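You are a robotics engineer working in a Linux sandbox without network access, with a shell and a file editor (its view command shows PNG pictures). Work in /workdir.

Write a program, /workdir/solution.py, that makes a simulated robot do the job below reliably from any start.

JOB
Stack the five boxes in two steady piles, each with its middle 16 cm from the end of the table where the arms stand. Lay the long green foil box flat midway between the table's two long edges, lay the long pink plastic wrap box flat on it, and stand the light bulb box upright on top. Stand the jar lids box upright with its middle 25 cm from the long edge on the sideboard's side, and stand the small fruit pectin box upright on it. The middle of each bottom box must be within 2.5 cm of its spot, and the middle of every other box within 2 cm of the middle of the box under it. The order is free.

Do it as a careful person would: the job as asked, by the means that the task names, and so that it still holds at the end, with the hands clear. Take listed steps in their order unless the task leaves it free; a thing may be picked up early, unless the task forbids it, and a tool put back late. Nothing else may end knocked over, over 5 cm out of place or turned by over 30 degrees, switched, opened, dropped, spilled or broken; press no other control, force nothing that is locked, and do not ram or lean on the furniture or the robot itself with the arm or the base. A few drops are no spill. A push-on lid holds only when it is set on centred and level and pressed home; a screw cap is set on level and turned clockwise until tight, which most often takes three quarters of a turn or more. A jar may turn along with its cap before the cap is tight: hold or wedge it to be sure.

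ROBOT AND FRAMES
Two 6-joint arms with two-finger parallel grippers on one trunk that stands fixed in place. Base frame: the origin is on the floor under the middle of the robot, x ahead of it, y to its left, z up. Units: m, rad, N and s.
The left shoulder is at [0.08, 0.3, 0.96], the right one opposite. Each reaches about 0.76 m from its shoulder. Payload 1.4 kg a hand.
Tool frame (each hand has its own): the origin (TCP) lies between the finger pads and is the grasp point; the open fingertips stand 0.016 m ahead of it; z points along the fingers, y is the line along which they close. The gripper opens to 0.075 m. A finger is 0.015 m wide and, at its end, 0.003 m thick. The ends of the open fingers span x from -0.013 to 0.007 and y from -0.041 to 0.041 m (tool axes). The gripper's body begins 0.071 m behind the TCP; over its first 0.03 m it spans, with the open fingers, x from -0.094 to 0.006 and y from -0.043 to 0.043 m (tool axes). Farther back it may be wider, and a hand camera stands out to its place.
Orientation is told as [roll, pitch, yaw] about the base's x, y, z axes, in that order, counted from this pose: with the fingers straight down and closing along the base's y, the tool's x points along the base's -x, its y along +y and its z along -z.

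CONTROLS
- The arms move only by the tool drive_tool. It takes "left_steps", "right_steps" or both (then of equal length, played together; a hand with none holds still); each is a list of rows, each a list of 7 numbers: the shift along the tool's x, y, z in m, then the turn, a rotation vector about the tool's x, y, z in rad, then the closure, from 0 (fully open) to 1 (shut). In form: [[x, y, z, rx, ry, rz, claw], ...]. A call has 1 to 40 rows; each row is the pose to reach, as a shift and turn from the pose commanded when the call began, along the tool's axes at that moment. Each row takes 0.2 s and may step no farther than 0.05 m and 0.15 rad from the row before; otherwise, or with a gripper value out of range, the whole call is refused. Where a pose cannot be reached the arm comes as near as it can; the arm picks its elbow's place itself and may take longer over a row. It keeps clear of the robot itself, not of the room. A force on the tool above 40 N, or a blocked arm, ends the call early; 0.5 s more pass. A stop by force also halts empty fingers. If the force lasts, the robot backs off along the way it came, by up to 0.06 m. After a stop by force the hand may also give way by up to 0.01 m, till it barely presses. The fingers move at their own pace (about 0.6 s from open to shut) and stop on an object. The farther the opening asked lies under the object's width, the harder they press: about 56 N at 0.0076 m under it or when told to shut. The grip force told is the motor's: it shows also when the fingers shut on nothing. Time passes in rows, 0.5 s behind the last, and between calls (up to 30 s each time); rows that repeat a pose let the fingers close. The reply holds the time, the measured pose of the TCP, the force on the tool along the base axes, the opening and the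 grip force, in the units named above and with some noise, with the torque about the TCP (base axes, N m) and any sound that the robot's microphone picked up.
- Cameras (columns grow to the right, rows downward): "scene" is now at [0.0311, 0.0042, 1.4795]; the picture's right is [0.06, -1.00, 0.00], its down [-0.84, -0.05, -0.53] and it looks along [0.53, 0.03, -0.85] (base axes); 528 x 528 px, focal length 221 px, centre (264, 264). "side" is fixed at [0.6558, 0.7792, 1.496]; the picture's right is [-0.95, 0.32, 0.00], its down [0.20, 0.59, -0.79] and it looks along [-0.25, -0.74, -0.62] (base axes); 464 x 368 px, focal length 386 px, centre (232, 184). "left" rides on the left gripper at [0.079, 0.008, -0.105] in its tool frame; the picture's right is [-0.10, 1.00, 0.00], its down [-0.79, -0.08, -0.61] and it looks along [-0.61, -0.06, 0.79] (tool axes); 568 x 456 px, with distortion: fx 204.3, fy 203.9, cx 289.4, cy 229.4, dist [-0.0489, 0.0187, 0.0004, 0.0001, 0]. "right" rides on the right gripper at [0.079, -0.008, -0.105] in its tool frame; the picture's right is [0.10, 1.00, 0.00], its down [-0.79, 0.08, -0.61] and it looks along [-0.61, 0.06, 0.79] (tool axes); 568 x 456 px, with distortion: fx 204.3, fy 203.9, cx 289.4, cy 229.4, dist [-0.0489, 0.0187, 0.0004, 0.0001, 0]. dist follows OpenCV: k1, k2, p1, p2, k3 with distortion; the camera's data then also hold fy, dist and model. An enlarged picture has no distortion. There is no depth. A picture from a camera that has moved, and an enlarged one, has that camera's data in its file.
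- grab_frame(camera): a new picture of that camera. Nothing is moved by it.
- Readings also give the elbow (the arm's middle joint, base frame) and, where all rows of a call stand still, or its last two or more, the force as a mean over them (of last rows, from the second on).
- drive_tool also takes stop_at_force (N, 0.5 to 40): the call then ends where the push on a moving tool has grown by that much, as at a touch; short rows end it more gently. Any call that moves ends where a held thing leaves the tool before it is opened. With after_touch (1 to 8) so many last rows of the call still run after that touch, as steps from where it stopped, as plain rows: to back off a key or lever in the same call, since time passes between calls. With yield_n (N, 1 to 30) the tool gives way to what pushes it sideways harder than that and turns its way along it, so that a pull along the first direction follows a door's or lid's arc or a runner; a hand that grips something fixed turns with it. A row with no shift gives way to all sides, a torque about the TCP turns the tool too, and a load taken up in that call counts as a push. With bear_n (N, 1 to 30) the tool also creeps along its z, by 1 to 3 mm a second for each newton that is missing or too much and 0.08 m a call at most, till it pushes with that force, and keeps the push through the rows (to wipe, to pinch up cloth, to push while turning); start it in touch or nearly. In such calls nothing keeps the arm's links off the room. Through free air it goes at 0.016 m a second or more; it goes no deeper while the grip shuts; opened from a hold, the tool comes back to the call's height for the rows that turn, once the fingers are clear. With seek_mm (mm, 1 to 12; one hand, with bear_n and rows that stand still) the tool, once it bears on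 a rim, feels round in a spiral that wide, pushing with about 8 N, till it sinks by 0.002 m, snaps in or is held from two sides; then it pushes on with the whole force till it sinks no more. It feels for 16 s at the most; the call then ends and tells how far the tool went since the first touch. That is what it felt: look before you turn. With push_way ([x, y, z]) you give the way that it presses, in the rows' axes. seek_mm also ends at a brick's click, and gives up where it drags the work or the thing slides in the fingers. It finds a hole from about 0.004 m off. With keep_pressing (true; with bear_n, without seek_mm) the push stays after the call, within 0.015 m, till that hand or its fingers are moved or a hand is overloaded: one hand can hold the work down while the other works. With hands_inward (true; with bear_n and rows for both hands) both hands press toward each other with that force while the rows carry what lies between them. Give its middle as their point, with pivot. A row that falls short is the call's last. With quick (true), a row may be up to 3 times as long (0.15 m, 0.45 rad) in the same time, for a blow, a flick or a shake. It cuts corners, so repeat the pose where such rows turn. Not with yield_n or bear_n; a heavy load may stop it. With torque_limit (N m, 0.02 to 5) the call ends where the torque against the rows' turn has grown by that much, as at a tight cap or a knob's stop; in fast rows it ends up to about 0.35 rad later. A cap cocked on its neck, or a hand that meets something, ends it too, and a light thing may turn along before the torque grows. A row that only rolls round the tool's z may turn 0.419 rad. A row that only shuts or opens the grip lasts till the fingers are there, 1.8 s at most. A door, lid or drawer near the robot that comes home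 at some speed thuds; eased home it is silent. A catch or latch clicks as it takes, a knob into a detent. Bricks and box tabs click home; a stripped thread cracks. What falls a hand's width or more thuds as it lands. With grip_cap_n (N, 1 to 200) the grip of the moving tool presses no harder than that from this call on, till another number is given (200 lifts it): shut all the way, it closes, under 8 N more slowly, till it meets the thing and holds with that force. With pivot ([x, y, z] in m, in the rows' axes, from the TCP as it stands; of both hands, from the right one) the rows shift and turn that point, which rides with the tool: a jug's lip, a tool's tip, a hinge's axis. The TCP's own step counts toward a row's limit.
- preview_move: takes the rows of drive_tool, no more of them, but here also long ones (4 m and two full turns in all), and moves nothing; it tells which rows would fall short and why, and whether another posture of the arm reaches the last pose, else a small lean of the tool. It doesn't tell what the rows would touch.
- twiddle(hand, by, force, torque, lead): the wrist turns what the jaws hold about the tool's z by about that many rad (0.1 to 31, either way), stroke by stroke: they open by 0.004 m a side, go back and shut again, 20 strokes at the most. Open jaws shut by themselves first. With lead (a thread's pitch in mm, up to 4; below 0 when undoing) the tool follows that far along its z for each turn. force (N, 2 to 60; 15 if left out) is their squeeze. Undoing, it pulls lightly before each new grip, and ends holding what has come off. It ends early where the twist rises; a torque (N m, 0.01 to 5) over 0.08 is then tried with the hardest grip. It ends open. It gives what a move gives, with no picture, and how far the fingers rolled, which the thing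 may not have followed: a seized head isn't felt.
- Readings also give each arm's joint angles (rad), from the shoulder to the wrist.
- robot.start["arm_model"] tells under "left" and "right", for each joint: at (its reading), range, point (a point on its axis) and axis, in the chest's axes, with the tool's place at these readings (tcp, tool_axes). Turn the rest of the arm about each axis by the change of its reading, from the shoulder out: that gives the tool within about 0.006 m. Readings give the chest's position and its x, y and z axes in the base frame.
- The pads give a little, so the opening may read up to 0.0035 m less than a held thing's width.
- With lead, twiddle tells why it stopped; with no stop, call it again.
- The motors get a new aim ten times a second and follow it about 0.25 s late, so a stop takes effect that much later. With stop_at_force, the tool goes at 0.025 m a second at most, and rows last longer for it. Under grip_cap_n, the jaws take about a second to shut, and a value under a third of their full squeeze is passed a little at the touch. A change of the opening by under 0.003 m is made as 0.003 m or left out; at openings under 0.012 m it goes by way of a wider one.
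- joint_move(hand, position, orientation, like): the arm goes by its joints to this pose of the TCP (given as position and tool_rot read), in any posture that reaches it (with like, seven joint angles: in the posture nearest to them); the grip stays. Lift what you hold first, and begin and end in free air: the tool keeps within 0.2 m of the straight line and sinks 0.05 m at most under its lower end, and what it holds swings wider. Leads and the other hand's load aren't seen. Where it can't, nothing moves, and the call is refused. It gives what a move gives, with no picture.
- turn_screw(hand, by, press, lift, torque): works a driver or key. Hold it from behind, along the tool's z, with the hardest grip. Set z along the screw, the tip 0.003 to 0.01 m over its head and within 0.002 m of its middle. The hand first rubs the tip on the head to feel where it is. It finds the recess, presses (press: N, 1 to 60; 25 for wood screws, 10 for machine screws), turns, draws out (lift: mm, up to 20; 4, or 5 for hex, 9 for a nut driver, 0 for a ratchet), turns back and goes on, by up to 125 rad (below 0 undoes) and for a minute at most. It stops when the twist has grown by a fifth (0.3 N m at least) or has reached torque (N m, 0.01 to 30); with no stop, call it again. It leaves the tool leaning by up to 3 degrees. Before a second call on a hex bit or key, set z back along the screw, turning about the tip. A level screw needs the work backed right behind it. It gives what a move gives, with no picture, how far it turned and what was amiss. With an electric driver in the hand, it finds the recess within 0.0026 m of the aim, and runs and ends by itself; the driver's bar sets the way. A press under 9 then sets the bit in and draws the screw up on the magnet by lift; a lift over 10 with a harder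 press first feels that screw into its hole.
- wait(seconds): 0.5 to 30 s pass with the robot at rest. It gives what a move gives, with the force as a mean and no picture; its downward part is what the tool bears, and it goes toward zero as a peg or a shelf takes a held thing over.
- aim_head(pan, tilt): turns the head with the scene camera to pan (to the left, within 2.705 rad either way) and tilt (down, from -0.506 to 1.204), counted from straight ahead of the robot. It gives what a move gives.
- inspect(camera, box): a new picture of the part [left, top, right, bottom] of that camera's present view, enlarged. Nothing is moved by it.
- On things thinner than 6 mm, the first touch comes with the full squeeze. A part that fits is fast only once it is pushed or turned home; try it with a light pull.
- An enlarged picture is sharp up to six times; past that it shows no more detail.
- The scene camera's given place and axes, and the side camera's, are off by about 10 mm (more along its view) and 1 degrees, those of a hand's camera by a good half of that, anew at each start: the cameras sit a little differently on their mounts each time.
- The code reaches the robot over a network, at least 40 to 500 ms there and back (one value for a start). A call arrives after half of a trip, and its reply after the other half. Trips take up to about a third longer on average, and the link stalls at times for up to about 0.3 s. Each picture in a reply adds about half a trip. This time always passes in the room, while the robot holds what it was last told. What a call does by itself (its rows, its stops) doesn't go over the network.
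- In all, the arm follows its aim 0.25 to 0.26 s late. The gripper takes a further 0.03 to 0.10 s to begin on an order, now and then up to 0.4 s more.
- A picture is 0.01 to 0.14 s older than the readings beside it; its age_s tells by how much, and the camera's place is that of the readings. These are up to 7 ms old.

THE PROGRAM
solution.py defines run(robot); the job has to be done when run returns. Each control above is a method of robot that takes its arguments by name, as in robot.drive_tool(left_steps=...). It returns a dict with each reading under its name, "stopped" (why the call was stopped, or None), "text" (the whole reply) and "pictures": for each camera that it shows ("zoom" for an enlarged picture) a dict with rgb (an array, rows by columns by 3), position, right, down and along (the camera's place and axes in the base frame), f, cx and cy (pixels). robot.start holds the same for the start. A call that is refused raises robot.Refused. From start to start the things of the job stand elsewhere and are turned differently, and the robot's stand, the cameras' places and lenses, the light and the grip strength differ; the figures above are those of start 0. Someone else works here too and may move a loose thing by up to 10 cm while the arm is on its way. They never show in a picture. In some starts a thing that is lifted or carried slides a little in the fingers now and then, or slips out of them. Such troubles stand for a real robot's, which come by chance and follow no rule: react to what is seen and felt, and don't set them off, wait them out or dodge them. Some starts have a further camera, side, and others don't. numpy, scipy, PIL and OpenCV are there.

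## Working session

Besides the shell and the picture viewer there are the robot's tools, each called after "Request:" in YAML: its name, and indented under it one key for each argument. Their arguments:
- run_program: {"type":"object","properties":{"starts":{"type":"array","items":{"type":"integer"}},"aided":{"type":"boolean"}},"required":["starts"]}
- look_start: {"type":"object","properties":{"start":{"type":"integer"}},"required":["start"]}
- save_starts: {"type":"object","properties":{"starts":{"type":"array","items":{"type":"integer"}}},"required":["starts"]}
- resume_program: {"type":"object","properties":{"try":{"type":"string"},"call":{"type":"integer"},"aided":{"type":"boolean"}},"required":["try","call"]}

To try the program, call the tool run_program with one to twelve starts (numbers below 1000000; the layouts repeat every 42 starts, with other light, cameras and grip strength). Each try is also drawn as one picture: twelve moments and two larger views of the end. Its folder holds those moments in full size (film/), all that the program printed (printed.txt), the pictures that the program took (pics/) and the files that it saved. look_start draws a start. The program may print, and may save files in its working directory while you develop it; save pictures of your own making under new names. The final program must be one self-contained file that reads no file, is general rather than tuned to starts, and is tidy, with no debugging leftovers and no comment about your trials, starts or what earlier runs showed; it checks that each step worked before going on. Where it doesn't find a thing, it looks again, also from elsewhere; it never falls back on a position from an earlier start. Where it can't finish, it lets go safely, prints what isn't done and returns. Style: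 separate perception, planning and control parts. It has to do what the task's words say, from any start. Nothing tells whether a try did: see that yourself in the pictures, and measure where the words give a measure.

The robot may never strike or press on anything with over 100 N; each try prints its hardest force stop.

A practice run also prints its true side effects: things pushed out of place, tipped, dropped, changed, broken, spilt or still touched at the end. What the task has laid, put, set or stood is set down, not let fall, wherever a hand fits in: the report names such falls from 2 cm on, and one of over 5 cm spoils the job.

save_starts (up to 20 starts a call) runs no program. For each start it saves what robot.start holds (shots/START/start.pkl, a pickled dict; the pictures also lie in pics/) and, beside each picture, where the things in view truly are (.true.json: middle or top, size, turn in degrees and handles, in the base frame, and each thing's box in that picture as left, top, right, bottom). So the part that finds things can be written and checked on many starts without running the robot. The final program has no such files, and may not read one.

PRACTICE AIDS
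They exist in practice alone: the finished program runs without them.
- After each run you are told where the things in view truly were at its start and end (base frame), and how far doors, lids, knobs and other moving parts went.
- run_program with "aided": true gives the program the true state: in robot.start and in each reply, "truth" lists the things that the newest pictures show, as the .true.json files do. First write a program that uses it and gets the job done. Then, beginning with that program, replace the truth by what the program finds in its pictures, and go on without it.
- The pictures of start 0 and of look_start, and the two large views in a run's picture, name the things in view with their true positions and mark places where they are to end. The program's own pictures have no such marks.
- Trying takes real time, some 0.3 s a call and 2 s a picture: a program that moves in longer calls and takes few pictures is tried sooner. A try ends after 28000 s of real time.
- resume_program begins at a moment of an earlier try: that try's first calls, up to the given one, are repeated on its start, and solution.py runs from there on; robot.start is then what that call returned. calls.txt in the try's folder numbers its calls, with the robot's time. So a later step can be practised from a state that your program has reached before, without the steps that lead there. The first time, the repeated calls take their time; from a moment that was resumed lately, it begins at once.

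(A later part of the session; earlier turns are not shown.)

```bash
cd /workdir; cat src/e_plan.py
```

```text
# ======================================================================================
# Planning
# ======================================================================================

LIFT = 0.025        # how high a box is carried over the table
CROSSING = 0.04     # and how high over other boxes, which leaves it room to slide in the fingers
VIEW_BACK = 0.05    # how much farther back than need be a hand takes its first look

# Centres and half sizes of what is to be kept clear of: the robot's shelf in the base frame;
# the table, the chairs' backs and the tableware from the middle of the table's near end.
SHELF = ((0.03, 0.0, 0.84), (0.13, 0.42, 0.05))
FURNITURE = {
    'table': ((0.85, 0.0, -0.1), (0.85, 0.48, 0.1)),
    'left chairs': ((0.85, 0.9, -0.2), (0.7, 0.14, 0.42)),
    'right chairs': ((0.85, -0.9, -0.2), (0.7, 0.14, 0.42)),
    'tableware': ((0.9, 0.0, 0.1), (0.28, 0.13, 0.13)),
}


@dataclass
class Move:
    """One box's way from where it is to a target pose."""
    name: str
    side: str
    grasp: np.ndarray       # the tool in the box's frame
    back: float             # how far behind that, along the fingers, they are clear of the box
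    opening: float
    target: np.ndarray
    cost: float


def backed(T, distance):
    return T @ pose(p=-np.asarray(distance)[..., None] * UP)


def shortfall(value, wanted, least):
    """A cost that is nil from the wanted value up, one at the least value, and endless under it."""
    return np.where(value < least, np.inf, np.clip((wanted - value) / (wanted - least), 0, 1) ** 2)


def between(A, B, shares):
    """Poses on the straight way from A to B."""
    shares = np.asarray(shares)[:, None]
    return pose(rot(shares * rotvec(axes(B) @ axes(A).T)) @ axes(A), place(A) + shares * (place(B) - place(A)))


def carrying_height(name, target):
    return LIFT if bottom_of(name, target) < TABLE_HEIGHT + 0.012 else CROSSING


def way_lengths(T):
    """The way travelled along poses, a turn counting as the way of a point 0.2 m off."""
    steps = unscrew(inv(T[:-1]) @ T[1:])
    return np.append(0, np.cumsum(norm(steps * [1, 1, 1, 0.2, 0.2, 0.2])))


class Layout:
    """Where the table and the boxes are, or would be, and what that means for the job."""

    def __init__(self, things):
        self.things = things
        self.boxes = {name: T for name, T in things.items() if name != 'table'}
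        self.end = pose(axes(things['table']), place(things['table'] @ pose(p=-HALF['table'] * [1, 0, 0])))
        self.end[2, 3] = TABLE_HEIGHT

    def changed(self, name, T):
        return Layout(self.things | {name: T})

    def obstacles(self, without=None, sunk=0.0):
        return ([(pose(p=SHELF[0]), SHELF[1])]
                + [(self.end @ pose(p=centre - sunk * UP), half) for centre, half in FURNITURE.values()]
                + [(T, HALF[name]) for name, T in self.boxes.items() if name != without])

    def support_under(self, name, T):
        """What a box comes down on from this pose."""
        points = apply(T, SURFACE[name])
        below = [other for other, U in self.boxes.items() if other != name
                 and top_of(other, U) < bottom_of(name, T) + 0.015
                 and box_distance(points * [1, 1, 0] + place(U) * UP, U, HALF[other]).min() < 0]
        return max(below, key=lambda other: top_of(other, self.boxes[other]), default='table')

    def floor_under(self, name, T):
        support = self.support_under(name, T)
        return top_of(support, self.things[support])

    def is_free(self, name, T):
        return all(gap_between(name, shifted(T, 0.012 * UP), other, U) > 0.004
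                   for other, U in self.boxes.items() if other != name)

    def goal(self, name):
        """Where a box belongs: on its support as that stands, or else as that is to stand."""
        support = SUPPORT[name]
        if support == 'table':
            return self.end @ pose(p=(FROM_END, FROM_RIGHT_EDGE[name] - HALF['table'][1], HALF[name][2]))
        under = self.boxes[support] if self.is_placed(support) else self.goal(support)
        return levelled(name, under, top_of(support, under))

    def is_placed(self, name, tolerance=None):
        support = SUPPORT[name]
        if name not in self.boxes or support != 'table' and not self.is_placed(support):
            return False
        T = self.boxes[name]
        miss = place(T) - place(self.goal(name))
        tolerance = tolerance or (0.02 if support == 'table' else 0.015)
        return T[2, 2] > np.cos(0.12) and abs(miss[2]) < 0.012 and norm(miss[:2]) < tolerance

    def unplaced(self):
        return [name for name in BOXES if not self.is_placed(name)]

    def resting_on(self, name):
        return [other for other, U in self.boxes.items() if other != name
                and bottom_of(other, U) > top_of(name, self.boxes[name]) - 0.015
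                and gap_between(other, U, name, self.boxes[name]) < 0.01]

    def uppermost(self, name):
        above = self.resting_on(name)
        return self.uppermost(above[0]) if above else name

    def in_the_way(self, name):
        """Boxes that lie on this one, or on or close beside its goal."""
        goal = self.goal(name)
        return self.resting_on(name) + [
            other for other, U in self.boxes.items() if other != name and not self.is_placed(other)
            and gap_between(name, goal, other, U) < 0.022]


class Planner:
    def __init__(self, belief):
        self.belief, self.rng = belief, np.random.default_rng(0)
        self.variety = 0.0      # random cost on grasps, so that one that has failed is not chosen for ever

    def layout(self):
        return Layout(self.belief.things())

    # ---- what is possible

    def strain(self, side, T):
        """The cost of holding the tool at these poses; endless where the arm cannot."""
        q, spare = self.belief.joints_for(side, T)
        return shortfall(spare, 0.02, 0.003) + shortfall(self.belief.arms[side].room(q), 0.15, 0.035)

    @staticmethod
    def clearance(T, balls, obstacles):
        centres = apply(T, balls[:, :3])
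        return np.min([(box_distance(centres, U, half) - balls[:, 3]).min(axis=-1) for U, half in obstacles], axis=0)

    def body_clearance(self, side, T, obstacles):
        """The clearance of the gripper's body, its camera and the forearm."""
        arm = self.belief.arms[side]
        links, radii = link_balls(arm.chain(arm.inverse(T)[0])[0])
        forearm = np.min([box_distance(links[1], U, half).min(axis=-1) for U, half in obstacles], axis=0) - radii[0]
        return np.minimum(forearm, self.clearance(T, np.vstack(gripper_parts(0)[2:]), obstacles))

    def tightness(self, side, name, layout, tools, back):
        """The cost of passing between the grip and its back-off pose, and the best opening for it."""
        way = backed(tools[:, None], back[:, None] * [0, 0.3, 0.6, 1])
        own, others = [(layout.boxes[name], HALF[name])], layout.obstacles(without=name)
        cost = 3 * shortfall(self.body_clearance(side, way, own).min(axis=1), 0.018, 0.006)
        cost += 3 * shortfall(self.body_clearance(side, way, others).min(axis=1), 0.025, 0.008)
        width = 2 * resting_frame(name, layout.boxes[name])[1][1]
        openings = sorted({min(FULL_OPENING, width + extra) for extra in (0.03, 0.02, 0.014, 0.01)}, reverse=True)
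        costs = []
        for opening in openings:
            fingers = np.vstack(gripper_parts(opening)[:2])
            costs.append(3 * shortfall(self.clearance(way[:, :3], fingers, own).min(axis=1), 0.008, 0.002)
                         + 3 * shortfall(self.clearance(way[:, :3], fingers, others).min(axis=1), 0.012, -0.001))
        return cost + np.min(costs, axis=0), np.array(openings)[np.argmin(costs, axis=0)]

    # ---- grasps

    @staticmethod
    def grasps(name, T, askew):
        """Ways to take a box by its broad sides: tool poses in its frame, back-offs and costs."""
        frame, half = resting_frame(name, T)
        long = half[0] > 0.1
        offsets = np.array([0, 0.02, 0.035, 0.05, 0.08, 0.11] if long else [0, 0.012, 0.025, 0.04])
        offsets = offsets[offsets < half[0] - 0.017]
        depths = np.unique(np.minimum((0.038, 0.028, 0.018), 2 * half[2] - (0.03, 0.03, 0.037)))
        flip, tilt, offset, depth, lean, skew = grid(
            (0, np.pi), np.radians(np.arange(-60, 61, 5)), np.union1d(-offsets, offsets), depths,
            np.radians((-12, -8, -4, 0, 4, 8, 12) if askew else (0,)),
            np.radians((-20, -10, 0, 10, 20) if askew else (0,)))
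        grasp = pose(turn(2, flip) @ turn(1, tilt) @ TOOL_DOWN, np.stack([offset, 0 * offset, half[2] - depth], axis=1))
        middle = place(backed(grasp, (depth / np.cos(tilt) - 0.016) / 2))
        grasp = pivoted(middle, np.stack([0 * lean] * 3 + [lean, 0 * lean, skew], axis=1)) @ grasp
        cost = ((tilt / 0.7) ** 2 + (offset / (0.035 if long else 0.025)) ** 2 + 60 * (depths.max() - depth)
                + (lean / 0.1) ** 2 + (skew / 0.2) ** 2)
        return frame @ grasp, (depth + 0.034) / np.cos(tilt), cost

    def lifted(self, side, T):
        """Tool poses just above the given ones: straight up, or drawn in a little where the arm is short."""
        inward = unit((self.belief.arms[side].base - place(T)) * [1, 1, 0])
        straight = shifted(T, LIFT * UP)
        short = self.belief.joints_for(side, straight)[1] < 0.008
        return shifted(straight, 0.012 * inward * short[..., None])

    def _transfers(self, side, name, layout, targets, askew):
        """The best move with one hand to each target."""
        T = layout.boxes[name]
        grasp, back, cost = self.grasps(name, T, askew)
        cost = cost + 2 * self.strain(side, T @ grasp) + self.variety * self.rng.random(len(cost))
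        grasp, back, cost = (a[np.isfinite(cost)] for a in (grasp, back, cost))
        if not len(cost):
            return
        cost = cost + self.strain(side, backed(T @ grasp, back + 0.01)) + self.strain(side, self.lifted(side, T @ grasp))
        for target in targets:
            tools = target @ grasp
            turning = norm(rotvec(axes(target) @ axes(T).T))
            above = shifted(tools, carrying_height(name, target) * UP)
            total = (cost + 2 * self.strain(side, tools) + self.strain(side, above)
                     + self.strain(side, backed(tools, back)) + (0.1 * turning if turning < 2.6 else np.inf))
            order, best = np.argsort(total)[:min(np.isfinite(total).sum(), 600)], None
            for batch in np.array_split(order, len(order) // 40 + 1):
                if not len(batch) or best and total[batch[0]] >= best.cost - 0.3:
                    break
                taking, openings = self.tightness(side, name, layout, T @ grasp[batch], back[batch])
                leaving, _ = self.tightness(side, name, layout.changed(name, target), tools[batch], back[batch])
                costs = total[batch] + taking + leaving
                k = costs.argmin()
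                if costs[k] < (best.cost if best else np.inf):
                    i = batch[k]
                    best = Move(name, side, grasp[i], back[i], openings[k], target, costs[k])
            if best:
                yield best

    def transfer(self, name, layout, target, sides=SIDES, askew=True):
        """The best move that brings a box to a pose, or to that pose turned end for end."""
        targets = [target, pose(turn(2, np.pi) @ axes(target), place(target))]
        best = None
        for crooked in (False, True) if askew else (False,):
            moves = [move for side in sides for move in self._transfers(side, name, layout, targets, crooked)]
            best = min(moves, key=lambda move: move.cost, default=best)
            if best and best.cost < 6:
                break
        return best

    # ---- the ends of a move, as things stand

    def hover(self, side, standoff):
        """The pose from which a hand takes its first look at a box."""
        options = backed(standoff, VIEW_BACK * np.array([1, 0.7, 0.4, 0.2]))
        clear = self.way_clearance(side, options, self.layout().obstacles())
        return options[np.argmin(self.strain(side, options) + shortfall(clear, 0.03, 0) + 0.3 * np.arange(4))]

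    def can_enter(self, move):
        tool = self.belief.thing(move.name) @ move.grasp
        way = backed(tool, move.back * np.linspace(0, 1, 4))
        return self.way_clearance(move.side, way, self.layout().obstacles(without=move.name)).min() > -0.003

    def holding(self, side, target, height):
        """The tool pose that holds a box this high over a target, as level as the arm allows, or None."""
        name, tools = self.belief.held_by(side), target @ inv(self.belief.in_hand(self.belief.held_by(side)))
        swing, inward = grid(np.radians(np.arange(-9, 10, 1.5)), (0, 0.004, 0.008))
        boxes = pivoted(place(target), np.outer(swing, np.append(np.zeros(3), tools[:3, 1]))) @ target
        shifts = (np.outer(inward, unit((self.belief.arms[side].base - place(tools)) * [1, 1, 0]))
                  + np.outer(lowest_point(name, target) - lowest_point(name, boxes), UP))
        down = shifted(boxes, shifts) @ inv(target) @ tools
        up = shifted(down, height * UP)
        clear = self.body_clearance(side, down, self.layout().obstacles(without=name))
        cost = (0.3 * (self.strain(side, up) + self.strain(side, down)) + shortfall(clear, 0.01, 0.002)
                + np.abs(swing) / 0.05 + inward / 0.004)
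        return up[cost.argmin()] if np.isfinite(cost.min()) else None

    def release(self, side, name):
        """The opening with which to let go of a box, and how far the fingers then have to back off."""
        tool, layout = self.belief.hand(side), self.layout()
        depth = top_of(name, layout.boxes[name]) - tool[2, 3]
        back = (max(depth, 0) + 0.034) / max(-tool[2, 2], 0.5)
        return self.tightness(side, name, layout, tool[None], np.array([back]))[1][0], back

    def way_back(self, side, distance):
        """The pose behind the present one, along the fingers as nearly as the arm can."""
        hand = self.belief.hand(side)
        middles = apply(inv(hand), np.array([place(T) for T in self.belief.things().values()]))
        off_centre = middles[norm(middles * [0.3, 1, 0.5]).argmin(), 1]
        goal = hand @ pose(p=(0, off_centre * (abs(off_centre) < 0.008), -distance))
        along, swing = grid(np.arange(-0.03, 0.031, 0.01), np.arange(-0.3, 0.31, 0.05))
        options = goal @ pose(turn(1, swing), along[:, None] * [1, 0, 0])
        sinking = np.maximum(goal[2, 3] - options[:, 2, 3], 0)
        return options[np.argmin(self.strain(side, options) + np.abs(swing) / 0.1 + np.abs(along) / 0.01 + sinking / 0.002)]

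    # ---- the order of work

    def spots(self, name, layout):
        """Free poses on the table where a box could wait, the handiest first."""
        T, long = layout.boxes[name], HALF[name][0] > 0.1
        frame = resting_frame(name, T)[0]
        heading = (inv(layout.end) @ T @ frame)[:3, 0]
        x, y, yaw, upright = grid(np.arange(0.07 if not long else 0.11, 0.24 if long else 0.19, 0.02),
                                  np.arange(-0.4, 0.401, 0.02), (0, np.arctan2(heading[1], heading[0])), (1, 0))
        lying = np.where(upright[:, None, None], np.eye(4), inv(frame))
        height = np.where(upright, HALF[name][2], resting_frame(name, T)[1][2])
        spots = layout.end @ pose(turn(2, yaw), np.stack([x, y, height], axis=1)) @ lying
        spots = spots[(upright == 1) | (T[2, 2] < 0.9)]
        around = [(other, U) for other, U in layout.boxes.items() if other != name]
        around += [(other, layout.goal(other)) for other in layout.unplaced()
                   if SUPPORT[other] == 'table' and other != name]
        gap = np.min([gap_between(name, spots, other, U) for other, U in around], axis=0)
        reach = np.min([norm(place(spots)[:, :2] - arm.base[:2]) for arm in self.belief.arms.values()], axis=0)
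        cost = (4 * shortfall(gap, 0.06, 0.024) + 5 * norm(place(spots) - place(T))
                + 3 * norm(place(spots) - place(layout.goal(name))) + (np.maximum(np.abs(reach - 0.4), 0.04) / 0.08) ** 2
                + 1 - np.abs((inv(layout.end) @ spots)[:, 0, 0]) + 3 * (1 - spots[:, 2, 2]))
        return best_distinct(spots[np.isfinite(cost)], -cost[np.isfinite(cost)], 10, 0.035)

    def refuges(self, name, origin):
        """Where a held box can be set down at short notice."""
        layout, T = self.layout(), self.belief.thing(name)
        below = levelled(name, T, TABLE_HEIGHT)
        on_table = (np.abs(place(inv(layout.things['table']) @ below)[:2]) < HALF['table'][:2] - 0.06).all()
        return [U for U in [below] * int(on_table) + [origin] + self.spots(name, layout) if layout.is_free(name, U)]

    def detour(self, mover, name, layout):
        """A move that sets one box aside, and its cost together with that of then placing the named box."""
        best = None, np.inf
        for rank, spot in enumerate(self.spots(mover, layout)):
            move = self.transfer(mover, layout, spot)
            if move:
                after = layout.changed(mover, move.target)
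                free = Layout({n: T for n, T in after.things.items() if n not in after.in_the_way(name)})
                onward = self.transfer(name, free, after.goal(name), askew=False)
                cost = move.cost + (onward.cost if onward else 40) + 0.3 * rank
                best = min(best, (move, cost), key=lambda option: option[1])
                if best[1] < 8 + rank:
                    break
        return best

    def next_move(self, name):
        """The next step towards having a box in its place, or None."""
        layout = self.layout()
        blockers = layout.in_the_way(name)
        if blockers:
            return self.detour(layout.uppermost(blockers[0]), name, layout)[0]
        direct = self.transfer(name, layout, layout.goal(name), askew=SUPPORT[name] == 'table')
        options = [(direct, direct.cost)] if direct else []
        movers = [name] + [other for other in layout.unplaced() if other != name and other in layout.boxes
                           and min(gap_between(name, T, other, layout.boxes[other])
                                   for T in (layout.boxes[name], layout.goal(name))) < 0.15]
        for mover in movers:
            if min((cost for _, cost in options), default=np.inf) > 9:
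                move, cost = self.detour(layout.uppermost(mover), name, layout)
                options.append((move, 0.7 * cost + 1))
        return min(options, key=lambda option: option[1])[0]

    # ---- ways

    def line(self, side, goal):
        """Joint readings along the straight way to a true pose, or None."""
        start = self.belief.hand(side)
        steps = int(way_lengths(np.array([start, goal]))[-1] / 0.01) + 2
        q, spare = self.belief.joints_for(side, between(start, goal, np.linspace(0, 1, steps)[1:]))
        reachable = spare[-1] > 0.0005 and self.belief.arms[side].room(q[-1]) > 0.01
        return np.vstack([self.belief.joints[side], q]) if reachable else None

    def way_clearance(self, side, T, obstacles):
        """The clearance of an arm with its fingers as they are and with what they hold."""
        balls, held = gripper_parts(self.belief.opening[side])[:2], self.belief.held_by(side)
        if held:
            points = apply(self.belief.in_hand(held), SURFACE[held])
            balls.append(np.column_stack([points, np.zeros(len(points))]))
        return np.minimum(self.clearance(T, np.vstack(balls), obstacles), self.body_clearance(side, T, obstacles))

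    def _free_way(self, side, goal, boldness):
        """A way through joint space that rises after the start and before the goal."""
        arm, corners = self.belief.arms[side], [self.belief.joints[side], goal]
        detours = [end + boldness * self.rng.normal((0, -0.35, 0, 0, 0, 0), (0.15, 0.2, 0.3, 0.3, 0.1, 0.1))
                   for end in corners]
        corners[1:1] = [np.clip(q, arm.range[:, 0] + 0.2, arm.range[:, 1] - 0.08)
                        for q in detours if boldness and self.rng.random() < 0.7]
        legs = [np.linspace(a, b, int(norm(b - a) / 0.06) + 2)[1:] for a, b in zip(corners, corners[1:])]
        return np.vstack([corners[0], *legs])

    def _level_way(self, side, goal, boldness):
        """A way on which a held box keeps its bearing, or None if the arm cannot follow it."""
        start = self.belief.hand(side)
        top = max(start[2, 3], goal[2, 3]) + 0.1 * boldness * self.rng.random() ** 2
        corners = between(start, goal, [0, *np.sort(self.rng.random(3)).round(1), 1])
        corners[1:4, 2, 3] = self.rng.choice([start[2, 3], goal[2, 3], top], 3)
        corners[1:4, :2, 3] += boldness * (self.rng.normal((-0.02, 0), 0.04) + self.rng.normal(0, 0.02, (3, 2)))
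        lengths = np.diff(way_lengths(corners))
        legs = [between(A, B, np.linspace(0, 1, int(length / 0.012) + 2)[1:])
                for A, B, length in zip(corners, corners[1:], lengths)]
        q, spare = self.belief.joints_for(side, np.concatenate(legs))
        q = np.vstack([self.belief.joints[side], q])
        followable = (spare.min() > 0.001 and self.belief.arms[side].room(q[1:]).min() > 0.02
                      and np.abs(np.diff(q, axis=0)).max() < 0.5)
        return q if followable else None

    def route(self, side, goal, margin):
        """Joint readings along a clear way to a true pose, or None. Boxes go low, an empty hand goes high."""
        belief, held = self.belief, self.belief.held_by(side)
        obstacles = self.layout().obstacles(without=held, sunk=margin - 0.8 * LIFT if held else 0.0)
        end, best, best_cost, best_lack = belief.joints_for(side, goal)[0], None, np.inf, np.inf
        for attempt in range(400):
            boldness = min(attempt / 20, self.rng.uniform(0.0, 1.3))
            q = self._level_way(side, goal, boldness) if held else self._free_way(side, end, boldness)
            if q is None:
                continue
            T = belief.hand(side, q=q)
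            way, heights = way_lengths(T), place(T)[1:, 2]
            exposed = (heights - min(T[0, 2, 3], goal[2, 3])) / 0.03 if held else (0.95 - heights) / 0.05
            cost = way[-1] + 4 * norm(np.diff(place(T)[:, :2], axis=0)) @ np.clip(exposed, 0, 1)
            if cost < best_cost:
                clear = self.way_clearance(side, T, obstacles)
                wanted = np.minimum(margin, np.minimum(clear[0] + 0.2 * way, clear[-1] + 0.2 * (way[-1] - way)))
                lack = np.max(wanted - clear)
                if cost + 60 * lack < best_cost and (clear > wanted - 0.4 * np.abs(wanted) - 0.002).all():
                    best, best_cost, best_lack = q, cost + 60 * lack, lack
            if attempt >= (150 if held else 40) and best_lack < 0.002 + attempt * 3e-5:
                break
        return best

    def until_crossing(self, side, way):
        """The part of a way before the held box begins to pass over another."""
        name, tools = self.belief.held_by(side), self.belief.hand(side, q=way)
        lowered = shifted(tools @ self.belief.in_hand(name), -1.5 * CROSSING * UP)
        over = np.any([gap_between(name, lowered, other, U) < 0.012
                       for other, U in self.layout().boxes.items() if other != name], axis=0)
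        begins = np.flatnonzero(over[1:] & ~over[:-1] & (way_lengths(tools)[1:] > 0.05))
        return way[:begins[0] + 1] if len(begins) else way

    def viewpoints(self, side, earlier):
        """High poses from which a hand's camera sees the boxes, those most unlike earlier ones first."""
        belief, layout, sign = self.belief, self.layout(), 1 if side == 'left' else -1
        draws = self.rng.uniform((0.25, 0.0, 0.97, -0.7, -0.9, -1.5), (0.6, 0.42, 1.06, 0.7, 0.1, 1.5), (1500, 6))
        T = tool_pose(draws[:, :3] * [1, sign, 1], draws[:, 3:])
        T = T[self.strain(side, T) < 0.1]
        T = T[self.way_clearance(side, T, layout.obstacles()) > 0.08]
        X = apply(inv(T @ belief.mount[side]), np.array([place(U) for U in layout.boxes.values()]))
        shown = ((np.abs(X[..., 0]) < 1.05 * X[..., 2]) & (X[..., 1] < -0.1 * np.abs(X[..., 2]))
                 & (X[..., 1] > -0.85 * X[..., 2])).sum(axis=1)
        q = belief.joints_for(side, T)[0]
        unlike = np.min([norm((q - other) * [1, 1, 1, 1, 1.5, 0.5]) for other in earlier], axis=0) if earlier else 0
        return T[np.argsort(-np.minimum(shown, 3 if earlier else 5) - unlike)[:5]]
```

```bash
cd /workdir; cat src/c_belief.py src/d_eyes.py
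```

```text
def spread_of(T, level, height, tilt, yaw):
    """Covariance of a thing's twist, from standard deviations along the room's axes."""
    R = block_diag(axes(T), axes(T))
    return R.T @ np.diag([level, level, height, tilt, tilt, yaw]) ** 2 @ R


def resting_spread(T, level, yaw):
    return spread_of(T, level, 0.0015, 0.015, yaw)


def sliding_spread(T, slide, swing, give=0.0):
    """Covariance of the twist of a thing that has this pose in a hand and may move in its grip."""
    J = unscrew(inv(T) @ screw(1e-6 * np.eye(6)) @ T).T / 1e-6
    return J @ np.diag([slide, give, slide, 15 * give, swing, 15 * give]) ** 2 @ J.T


class Belief:
    """Where things and hands truly are: one Kalman filter over cameras, arms, table and boxes.

    Its frame is the one in which the table stands level at its height and the scene camera
    has the ground position and heading that it is said to have.
    """

    SCENE_SD = (0, 0, 0.015, 0.02, 0.02, 0)
    ARM_SD = {
        'offsets': (0.03, 0.03, 0.03, 0.06, 0.06, 0.06),
        'sag': (0, 0.003, 0.004, 0.02, 0.02, 0),
        'base': (0.02,) * 6,
        'rest': (0.0012,) * 3 + (0.004,) * 3,
        'mount': (0.006,) * 3 + (0.008,) * 3,
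    }

    def __init__(self, start):
        chest = pose(orthonormal(np.array(start['chest axes']).T), start['chest position'])
        self.arms = {side: Kinematics(start['arm_model'][side], chest) for side in SIDES}
        sds = {'scene': self.SCENE_SD} | {name: (0,) * 6 for name in SIZES}
        sds |= {(side, part): sd for side in SIDES for part, sd in self.ARM_SD.items()}
        self.slot = {key: slice(6 * i, 6 * i + 6) for i, key in enumerate(sds)}
        self.P = np.diag(np.concatenate(list(sds.values())) ** 2)
        self.x = np.zeros(len(self.P))
        self.head, self.mount, self.joints, self.opening = None, {}, {}, {}
        self.anchor, self.holder = {}, {}
        self.read(start)

    def read(self, reply):
        for side in SIDES:
            self.read_tool(side, tool_pose(reply[side + '_position'], reply[side + '_tool_rot']))
            self.opening[side] = reply[side + '_gripper_width']

    def read_tool(self, side, T):
        """Take a tool pose as read; what the arm model leaves unexplained fades as the arm moves."""
        q = self.arms[side].inverse(T)[0]
        kept, i = np.exp(-norm(q - self.joints.get(side, q)) / 0.6), self.slot[side, 'rest']
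        self.x[i] *= kept
        self.P[i] *= kept
        self.P[:, i] *= kept
        self.P[i, i] += (1 - kept ** 2) * np.diag(self.ARM_SD['rest']) ** 2
        self.joints[side] = q

    def torques(self, side, q):
        held = self.held_by(side)
        return self.arms[side].torques(q, *((MASS[held], place(self.anchor[held])) if held else ()))

    def _bend(self, side, q, x):
        return x[..., self.slot[side, 'offsets']] + x[..., self.slot[side, 'sag']] * self.torques(side, q)

    def _base(self, side, x):
        return pivoted(self.arms[side].base, x[..., self.slot[side, 'base']])

    def hand(self, side, x=None, q=None):
        """The true tool pose, now or at other joint readings."""
        x, q = self.x if x is None else x, self.joints[side] if q is None else q
        return (self._base(side, x) @ self.arms[side].forward(q + self._bend(side, q, x))
                @ screw(x[..., self.slot[side, 'rest']]))

    def joints_for(self, side, T):
        """The joint readings at which the tool truly has these poses, and the length of arm to spare."""
        arm = self.arms[side]
        q, spare = arm.inverse(inv(self._base(side, self.x)) @ T @ screw(-self.x[self.slot[side, 'rest']]))
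        q = q - self._bend(side, q - self.x[self.slot[side, 'offsets']], self.x)
        return q, np.minimum(spare, arm.spare(q))

    def camera(self, camera, x=None):
        x = self.x if x is None else x
        if camera == 'scene':
            return pivoted(place(self.head), x[..., self.slot['scene']]) @ self.head
        mount = self.mount[camera]
        return self.hand(camera, x) @ pivoted(place(mount), x[..., self.slot[camera, 'mount']]) @ mount

    def thing(self, name, x=None):
        x = self.x if x is None else x
        if name in SIDES:
            return self.hand(name, x)
        T = self.anchor[name] @ screw(x[..., self.slot[name]])
        return self.hand(self.holder[name], x) @ T if name in self.holder else T

    def things(self):
        return {name: self.thing(name) for name in self.anchor}

    def boxes(self):
        return [name for name in BOXES if name in self.anchor]

    def missing(self):
        return [name for name in BOXES if name not in self.anchor]

    def put(self, name, T, cov, holder=None):
        """Start anew with a thing, at a pose in the room or in a hand."""
        self.forget(name)
        self.anchor[name], self.P[self.slot[name], self.slot[name]] = T, cov
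        if holder:
            self.holder[name] = holder

    def attach(self, name, side):
        """The fingers have closed on a box, which may or may not have lined up with their pads."""
        T = inv(self.hand(side)) @ self.thing(name)
        across = T[:3, np.abs(T[1, :3]).argmax()]
        lining_up = np.cross(across, (0, np.sign(across[1]), 0))
        T = pose(rot(lining_up / 2)) @ T
        T[1, 3] = 0
        self.put(name, T, sliding_spread(T, 0.003, 0.04, 0.0015 + 0.04 * norm(lining_up)), side)

    def detach(self, name, floor):
        T = levelled(name, self.thing(name), floor)
        self.put(name, T, resting_spread(T, 0.004, 0.04))

    def held_by(self, side):
        return next((name for name, holder in self.holder.items() if holder == side), None)

    def in_hand(self, name):
        return self.anchor[name] @ screw(self.x[self.slot[name]])

    def forget(self, name):
        i = self.slot[name]
        self.x[i], self.P[i], self.P[:, i] = 0, 0, 0
        self.anchor.pop(name, None)
        self.holder.pop(name, None)

    def loosen(self, name, cov):
        self.P[self.slot[name], self.slot[name]] += cov

    def _misfit(self, camera, poses, x):
        """Twists from the given poses to the believed ones, seen from a camera, and their slopes."""
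        states = x + np.vstack([0 * x, 1e-6 * np.eye(len(x))])
        into_camera = inv(self.camera(camera, states))
        twists = np.hstack([unscrew(inv(T) @ into_camera @ self.thing(name, states)) for name, T in poses.items()])
        return twists[0], (twists[1:] - twists[0]).T / 1e-6

    def expect(self, camera, names):
        """Poses in a camera's frame, and the joint covariance of their twists."""
        poses = {name: inv(self.camera(camera)) @ self.thing(name) for name in names}
        J = self._misfit(camera, poses, self.x)[1]
        return poses, J @ self.P @ J.T

    def fuse(self, camera, sightings):
        """Take in what a picture says. A box that disagrees with all else has been moved."""
        poses = {name: s.pose for name, s in sightings.items()}
        noise, x = block_diag(*(s.cov for s in sightings.values())), self.x
        for round_ in range(3):
            misfit, J = self._misfit(camera, poses, x)
            misfit = misfit + J @ (self.x - x)
            weight = np.linalg.inv(J @ self.P @ J.T + noise)
            if round_ == 1:
                name, surprise = self._odd_one(poses, misfit, weight)
                if surprise > 30 and name in BOXES:
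                    self.loosen(name, spread_of(self.thing(name), 0.01, 0.003, 0.03, 0.08))
                    weight = np.linalg.inv(J @ self.P @ J.T + noise)
            gain = self.P @ J.T @ weight
            x = self.x - gain @ misfit
        rest = np.eye(len(x)) - gain @ J
        self.x, self.P = x, rest @ self.P @ rest.T + gain @ noise @ gain.T

    @staticmethod
    def _odd_one(names, misfit, weight):
        pulls = (weight @ misfit).reshape(-1, 6)
        surprises = {name: pull @ np.linalg.solve(weight[6 * k:6 * k + 6, 6 * k:6 * k + 6], pull)
                     for k, (name, pull) in enumerate(zip(names, pulls))}
        return max(surprises.items(), key=lambda item: item[1])

    def robot_parts(self, side):
        """Convex parts of the gripper and the arm, each as centres and radii of balls."""
        hand, (points, directions, _) = self.hand(side), self.arms[side].chain(self.joints[side])
        parts = [(apply(hand, balls[:, :3]), balls[:, 3]) for balls in gripper_parts(self.opening[side])]
        knee = points[2] + 0.06 * unit(np.cross(points[3] - points[2], directions[2]))
        links = (points[1], points[2]), (points[2], knee, points[3]), (points[3], points[4])
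        return parts + [(apply(self._base(side, self.x), np.array(link)), np.full(len(link), 0.055)) for link in links]


def best_distinct(poses, scores, count, apart):
    """The best-scored poses, leaving out those close to a better one."""
    chosen = []
    for i in np.argsort(-scores)[:400]:
        if len(chosen) < count and all(norm(unscrew(inv(T) @ poses[i]) * [1, 1, 1, 0.05, 0.05, 0.05]) > apart
                                       for T in chosen):
            chosen.append(poses[i])
    return chosen


def surface_points(name):
    half = HALF[name]
    points = np.stack(grid(*(np.linspace(-h, h, int(np.ceil(h / 0.0126)) + 1) for h in half)), axis=1)
    return points[(np.abs(points) > half - 1e-9).any(axis=1)]


SURFACE = {name: surface_points(name) for name in BOXES}


def gap_between(name, T, other, U):
    """Distance between two boxes, below zero where they overlap."""
    return np.minimum(box_distance(apply(T, SURFACE[name]), U, HALF[other]).min(axis=-1),
                      box_distance(apply(inv(T) @ U, SURFACE[other]), np.eye(4), HALF[name]).min(axis=-1))


RACK = np.stack(grid((0.004,), (-0.03, 0.03), (-0.07, -0.085)), axis=1)      # what drives the fingers
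HEAD_POSES = ((0.15, 0.95), (0.0, 0.85), (0.3, 1.05), (0.1, 0.75))


class Eyes:
    """Takes pictures and keeps the belief in step with them."""

    def __init__(self, robot, belief):
        self.robot, self.belief, self.rng = robot, belief, np.random.default_rng(0)
        self.scene = None

    # ---- pictures

    def _view(self, camera, picture):
        """A view in which the robot's own parts do not count."""
        belief, view = self.belief, View(picture)
        view.camera = camera
        if camera == 'scene':
            belief.head = camera_pose(picture)
            parts, extra = belief.robot_parts('left') + belief.robot_parts('right'), 0.006
        else:
            belief.read_tool(camera, camera_pose(picture) @ inv(belief.mount[camera]))
            rack = apply(belief.hand(camera), RACK), np.full(len(RACK), 0.004)
            parts, extra = belief.robot_parts(camera)[:3] + [rack], 0.0015
        into_camera = inv(belief.camera(camera))
        for centres, radii in parts:
            view.cover(apply(into_camera, centres), radii + extra)
        return view

    def snapshot(self, camera):
        view = self._view(camera, self.robot.grab_frame(camera=camera)['pictures'][camera])
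        if camera == 'scene':
            self.scene = view
        return view

    def close_up(self, points):
        """An enlarged part of the scene picture that holds these points."""
        pixels = self.scene.pixels(apply(inv(self.belief.camera('scene')), points))
        size = self.scene.valid.shape[::-1]
        half = np.clip(np.ptp(pixels, axis=0).max() / 2 + 10, min(size) / 12, min(size) / 2)
        middle = np.clip((pixels.min(axis=0) + pixels.max(axis=0)) / 2, half, size - half)
        box = [int(v) for v in (*(middle - half), *(middle + half))]
        return self._view('scene', self.robot.inspect(camera='scene', box=box)['pictures']['zoom'])

    def close_up_of(self, *names, margin=0.02):
        return self.close_up(np.vstack([apply(self.belief.thing(name), SURFACE[name] + margin * np.sign(SURFACE[name]))
                                        for name in names]))

    def overview(self, right=-0.52, left=0.52):
        """The near part of the table, or a strip of it."""
        x, y, z = grid((-0.03 - HALF['table'][0], 0.6 - HALF['table'][0]), (right, left), (0, 0.12))
        return self.close_up(apply(self.belief.thing('table'), np.stack([x, y, z], axis=1)))

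    # ---- following what is known

    def observe(self, view, with_table=False, tries=1):
        """Fit all known things to a view, fuse those that fit, and return every sighting."""
        names = [name for name in self.belief.anchor if with_table or name != 'table']
        if not names:
            return {}
        poses, spread = self.belief.expect(view.camera, names)
        spread = spread + np.diag(([0.001] * 3 + [0.01] * 3) * len(names)) ** 2
        sightings = max((track(view, poses, spread, self.rng) for _ in range(tries)),
                        key=lambda fit: sum(s.seen * s.share for s in fit.values()))
        good = {name: s for name, s in sightings.items() if s.good}
        if len(good) >= (1 if tries == 1 else 2):
            self.belief.fuse(view.camera, good)
            return sightings
        return sightings if tries == 1 else {}

    def calibrate_mount(self, side):
        """Find a hand camera's true place from the open fingers in its picture."""
        belief = self.belief
        picture = self.robot.inspect(camera=side, box=[170, 130, 410, 322])['pictures']['zoom']
        belief.mount.setdefault(side, inv(belief.arms[side].forward(belief.joints[side])) @ camera_pose(picture))
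        poses, spread = belief.expect(side, [side])
        view = View(picture)
        sighting = max((track(view, {'fingers': poses[side]}, spread, self.rng)['fingers'] for _ in range(3)),
                       key=lambda s: s.share)
        if sighting.share > 0.7:
            belief.fuse(side, {side: sighting})
        return sighting.share > 0.7

    # ---- finding what is not

    def find_table(self, view):
        """Find the table's near end against the floor, then slide it along until the long edges fit too."""
        belief, into_camera = self.belief, inv(self.belief.camera('scene'))
        end, y, yaw = grid(np.arange(0.15, 0.65, 0.01), np.arange(-0.4, 0.41, 0.04), np.radians(np.arange(-15, 16)))
        ends = pose(turn(2, yaw), np.stack([end, y, 0 * y + TABLE_HEIGHT], axis=1))
        strip = np.stack(grid((0.0, 0.02, 0.05, 0.09), np.linspace(-0.46, 0.46, 24), (0.0,)), axis=1)
        wood = view.blurred(WOOD, 1.0)
        beyond, before = (view.lookup(wood, view.pixels(apply(into_camera @ ends, points))).mean(axis=1)
                          for points in (strip, -strip - [0.02, 0, 0]))
        rough = ends[(beyond - before).argmax()] @ pose(p=HALF['table'] * [1, 0, -1])
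        fits = []
        for slide in np.arange(-0.21, 0.22, 0.03):
            T = rough @ pose(p=(0, slide, 0))
            belief.put('table', T, spread_of(T, 0.02, 0.003, 1e-4, 0.02))
            fits.append((track(view, *belief.expect('scene', ['table']), self.rng)['table'], T))
        sighting, T = max(fits, key=lambda fit: fit[0].share)
        belief.forget('table')
        if sighting.share > 0.45:
            belief.put('table', T, spread_of(T, 0.05, 0.003, 1e-4, 0.05))
            belief.fuse('scene', {'table': sighting})
        return 'table' in belief.anchor

    def _guesses(self, view, name, fallen, near):
        """Poses in which a box might rest, on the table or on another box, where its paint shows."""
        things = self.belief.things()
        x, y = grid(np.arange(-0.03, 0.62, 0.008) - HALF['table'][0], np.arange(-0.48, 0.481, 0.008))
        spots = apply(things['table'], np.stack([x, y, 0 * x], axis=1))
        spots[:, 2] = TABLE_HEIGHT
        if near is not None:
            spots = spots[norm(spots[:, :2] - near[:2]) < 0.15]
        for other in sorted(set(things) - {name, 'table'}, key=lambda n: top_of(n, things[n])):
            if other not in self.belief.holder:
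                above = np.column_stack([spots[:, :2], np.full(len(spots), place(things[other])[2])])
                spots[box_distance(above, things[other], HALF[other]) < 0, 2] = top_of(other, things[other])
        faces = [(0, 0.0, 180)] if not fallen else [(1, np.pi / 2, 360), (0, np.pi / 2, 360), (0, np.pi, 180)]
        into_camera, paint, guesses = inv(self.belief.camera(view.camera)), view.blurred(PAINT[name], 3), []
        for axis, angle, span in faces:
            lying = pose(turn(axis, angle))
            height = resting_frame(name, lying)[1][2]
            tops = apply(into_camera, spots + 2 * height * UP)
            pixels = view.pixels(tops)
            shown = (view.lookup(paint, pixels) > 0.25) | (view.lookup(view.valid, pixels) == 0) & (near is not None)
            yaws = np.radians(np.arange(0, span, 6 if HALF[name][0] > 0.1 else 12))
            guesses.append((pose(turn(2, yaws)[:, None], spots[shown] + height * UP) @ lying).reshape(-1, 4, 4))
        return np.concatenate(guesses)

    def _candidates(self, view, name, fallen, near):
        """Sightings of a box that is not where it was thought to be, with their poses in the room."""
        camera, guesses = self.belief.camera(view.camera), self._guesses(view, name, fallen, near)
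        if not len(guesses):
            return []
        others = {n: inv(camera) @ T for n, T in self.belief.things().items() if n != name}
        found = []
        for T in best_distinct(guesses, contrast(view, name, inv(camera) @ guesses), 5, 0.02):
            spread = spread_of(T, 0.007, 0.003, 0.02, 0.08)
            sighting = track(view, {name: inv(camera) @ T}, spread, self.rng, others)[name]
            if sighting.good and sighting.seen > 100:
                found.append((name, sighting, levelled(name, camera @ sighting.fitted, bottom_of(name, T))))
        return found

    def find(self, view, names, fallen=False, near=None):
        """Search a view for these boxes; the best fits claim their places first. Returns those found."""
        belief, found = self.belief, set()
        candidates = [c for name in names for c in self._candidates(view, name, fallen, near)]
        for name, sighting, T in sorted(candidates, key=lambda c: -c[1].share):
            rivals = {n: U for n, U in belief.things().items() if n != 'table' and (n in found or n not in names)}
            if name not in found and all(gap_between(name, T, n, U) > -0.008 for n, U in rivals.items()):
                belief.put(name, T, resting_spread(T, 0.02, 0.15))
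                belief.fuse(view.camera, {name: sighting})
                found.add(name)
        return found

    def search_view(self, view):
        """Search a view for all boxes whose places are not known, standing or fallen."""
        for fallen in (False, True, False):
            self.find(view, self.belief.missing(), fallen)

    # ---- looking round

    def locate_table(self):
        """Find the table and confirm it in an enlarged picture, turning the head if need be."""
        for pan, tilt in HEAD_POSES:
            self.belief.read(self.robot.aim_head(pan=pan, tilt=tilt))
            view = self.snapshot('scene')
            if self.find_table(view):
                self.observe(view, with_table=True)
                if self.observe(self.overview(), with_table=True)['table'].good:
                    return True
        return False

    def survey(self, closely=()):
        """With the arms out of the way, confirm each box where it is thought to be or find it anew."""
        belief = self.belief
        for name in belief.boxes():
            belief.loosen(name, spread_of(belief.thing(name), 0.002, 0.0005, 0.005, 0.02))
        overview = self.overview()
        confirmed = self._confirmed(overview, with_table=True) - set(closely)
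        for name in belief.boxes():
            if name not in confirmed:
                confirmed |= self._confirmed(self.close_up_of(name))
        layout = Layout(belief.things())
        for name in belief.boxes():
            if name not in confirmed and not confirmed & set(layout.resting_on(name)):
                belief.forget(name)
        self.search_view(overview)
        for middle in (0.0, 0.3, -0.3):
            if belief.missing():
                self.search_view(self.overview(middle - 0.22, middle + 0.22))
        for name in belief.boxes():
            if name not in confirmed:
                confirmed |= self._confirmed(self.close_up_of(name))

    def _confirmed(self, view, with_table=False):
        return {name for name, s in self.observe(view, with_table).items() if s.good and s.seen > 150}

    def glance(self, side, around=()):
        """Look with a hand's camera, and with the head's around some boxes.

        Returns the boxes that were seen, and those that should have been but were not.
        """
        belief, held = self.belief, self.belief.held_by(side)
        views = [self.snapshot(side)] + ([self.close_up_of(*around, margin=0.08)] if around else [])
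        seen, missed = set(), set()
        if held:
            belief.loosen(held, sliding_spread(belief.in_hand(held), 0.002, 0.03, 0.0005))
        for view in views:
            if held and held not in seen:
                self._follow_slide(view, held)
            sightings = self.observe(view)
            seen |= {name for name, s in sightings.items() if s.good}
            missed |= {name for name, s in sightings.items() if s.missed}
        for name in sorted(missed - seen - {held}) if around else ():
            for fallen in (False, True):
                if name not in seen:
                    seen |= self.find(views[-1], [name], fallen, near=place(belief.thing(name)))
        return seen, missed - seen

    def _follow_slide(self, view, name):
        """If a held box does not fit well where it was, seek it as far as it may have slid and swung."""
        belief, side, held = self.belief, self.belief.holder[name], self.belief.in_hand(name)
        others, hand = belief.expect(view.camera, belief.boxes())[0], inv(belief.camera(view.camera)) @ belief.hand(side)
        spread = belief.expect(view.camera, [name])[1] + np.diag([0.001] * 3 + [0.01] * 3) ** 2
        as_it_was = track(view, {name: hand @ held}, spread, self.rng, others)[name]
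        if as_it_was.share > 0.85:
            return
        down = unit(-belief.hand(side)[2, :3] * [1, 0, 1])
        fall, drift, swing = grid(np.arange(-0.008, 0.045, 0.004), np.arange(-0.012, 0.013, 0.004),
                                  np.radians(np.arange(-24, 25, 3)))
        guesses = pose(turn(1, swing), np.outer(fall, down) + np.outer(drift, np.cross(down, (0, 1, 0)))) @ held
        spread = spread + sliding_spread(held, 0.003, 0.04, 0.002)
        fits = [track(view, {name: hand @ T}, spread, self.rng, others)[name]
                for T in [held, *best_distinct(guesses, contrast(view, name, hand @ guesses), 5, 0.006)]]
        best = max(fits, key=lambda s: s.share * (s.seen > 0.5 * as_it_was.seen))
        if best.good and best.share > max(0.7, as_it_was.share + 0.1):
            T = inv(hand) @ best.fitted
            belief.put(name, T, sliding_spread(T, 0.004, 0.05, 0.002), side)
```

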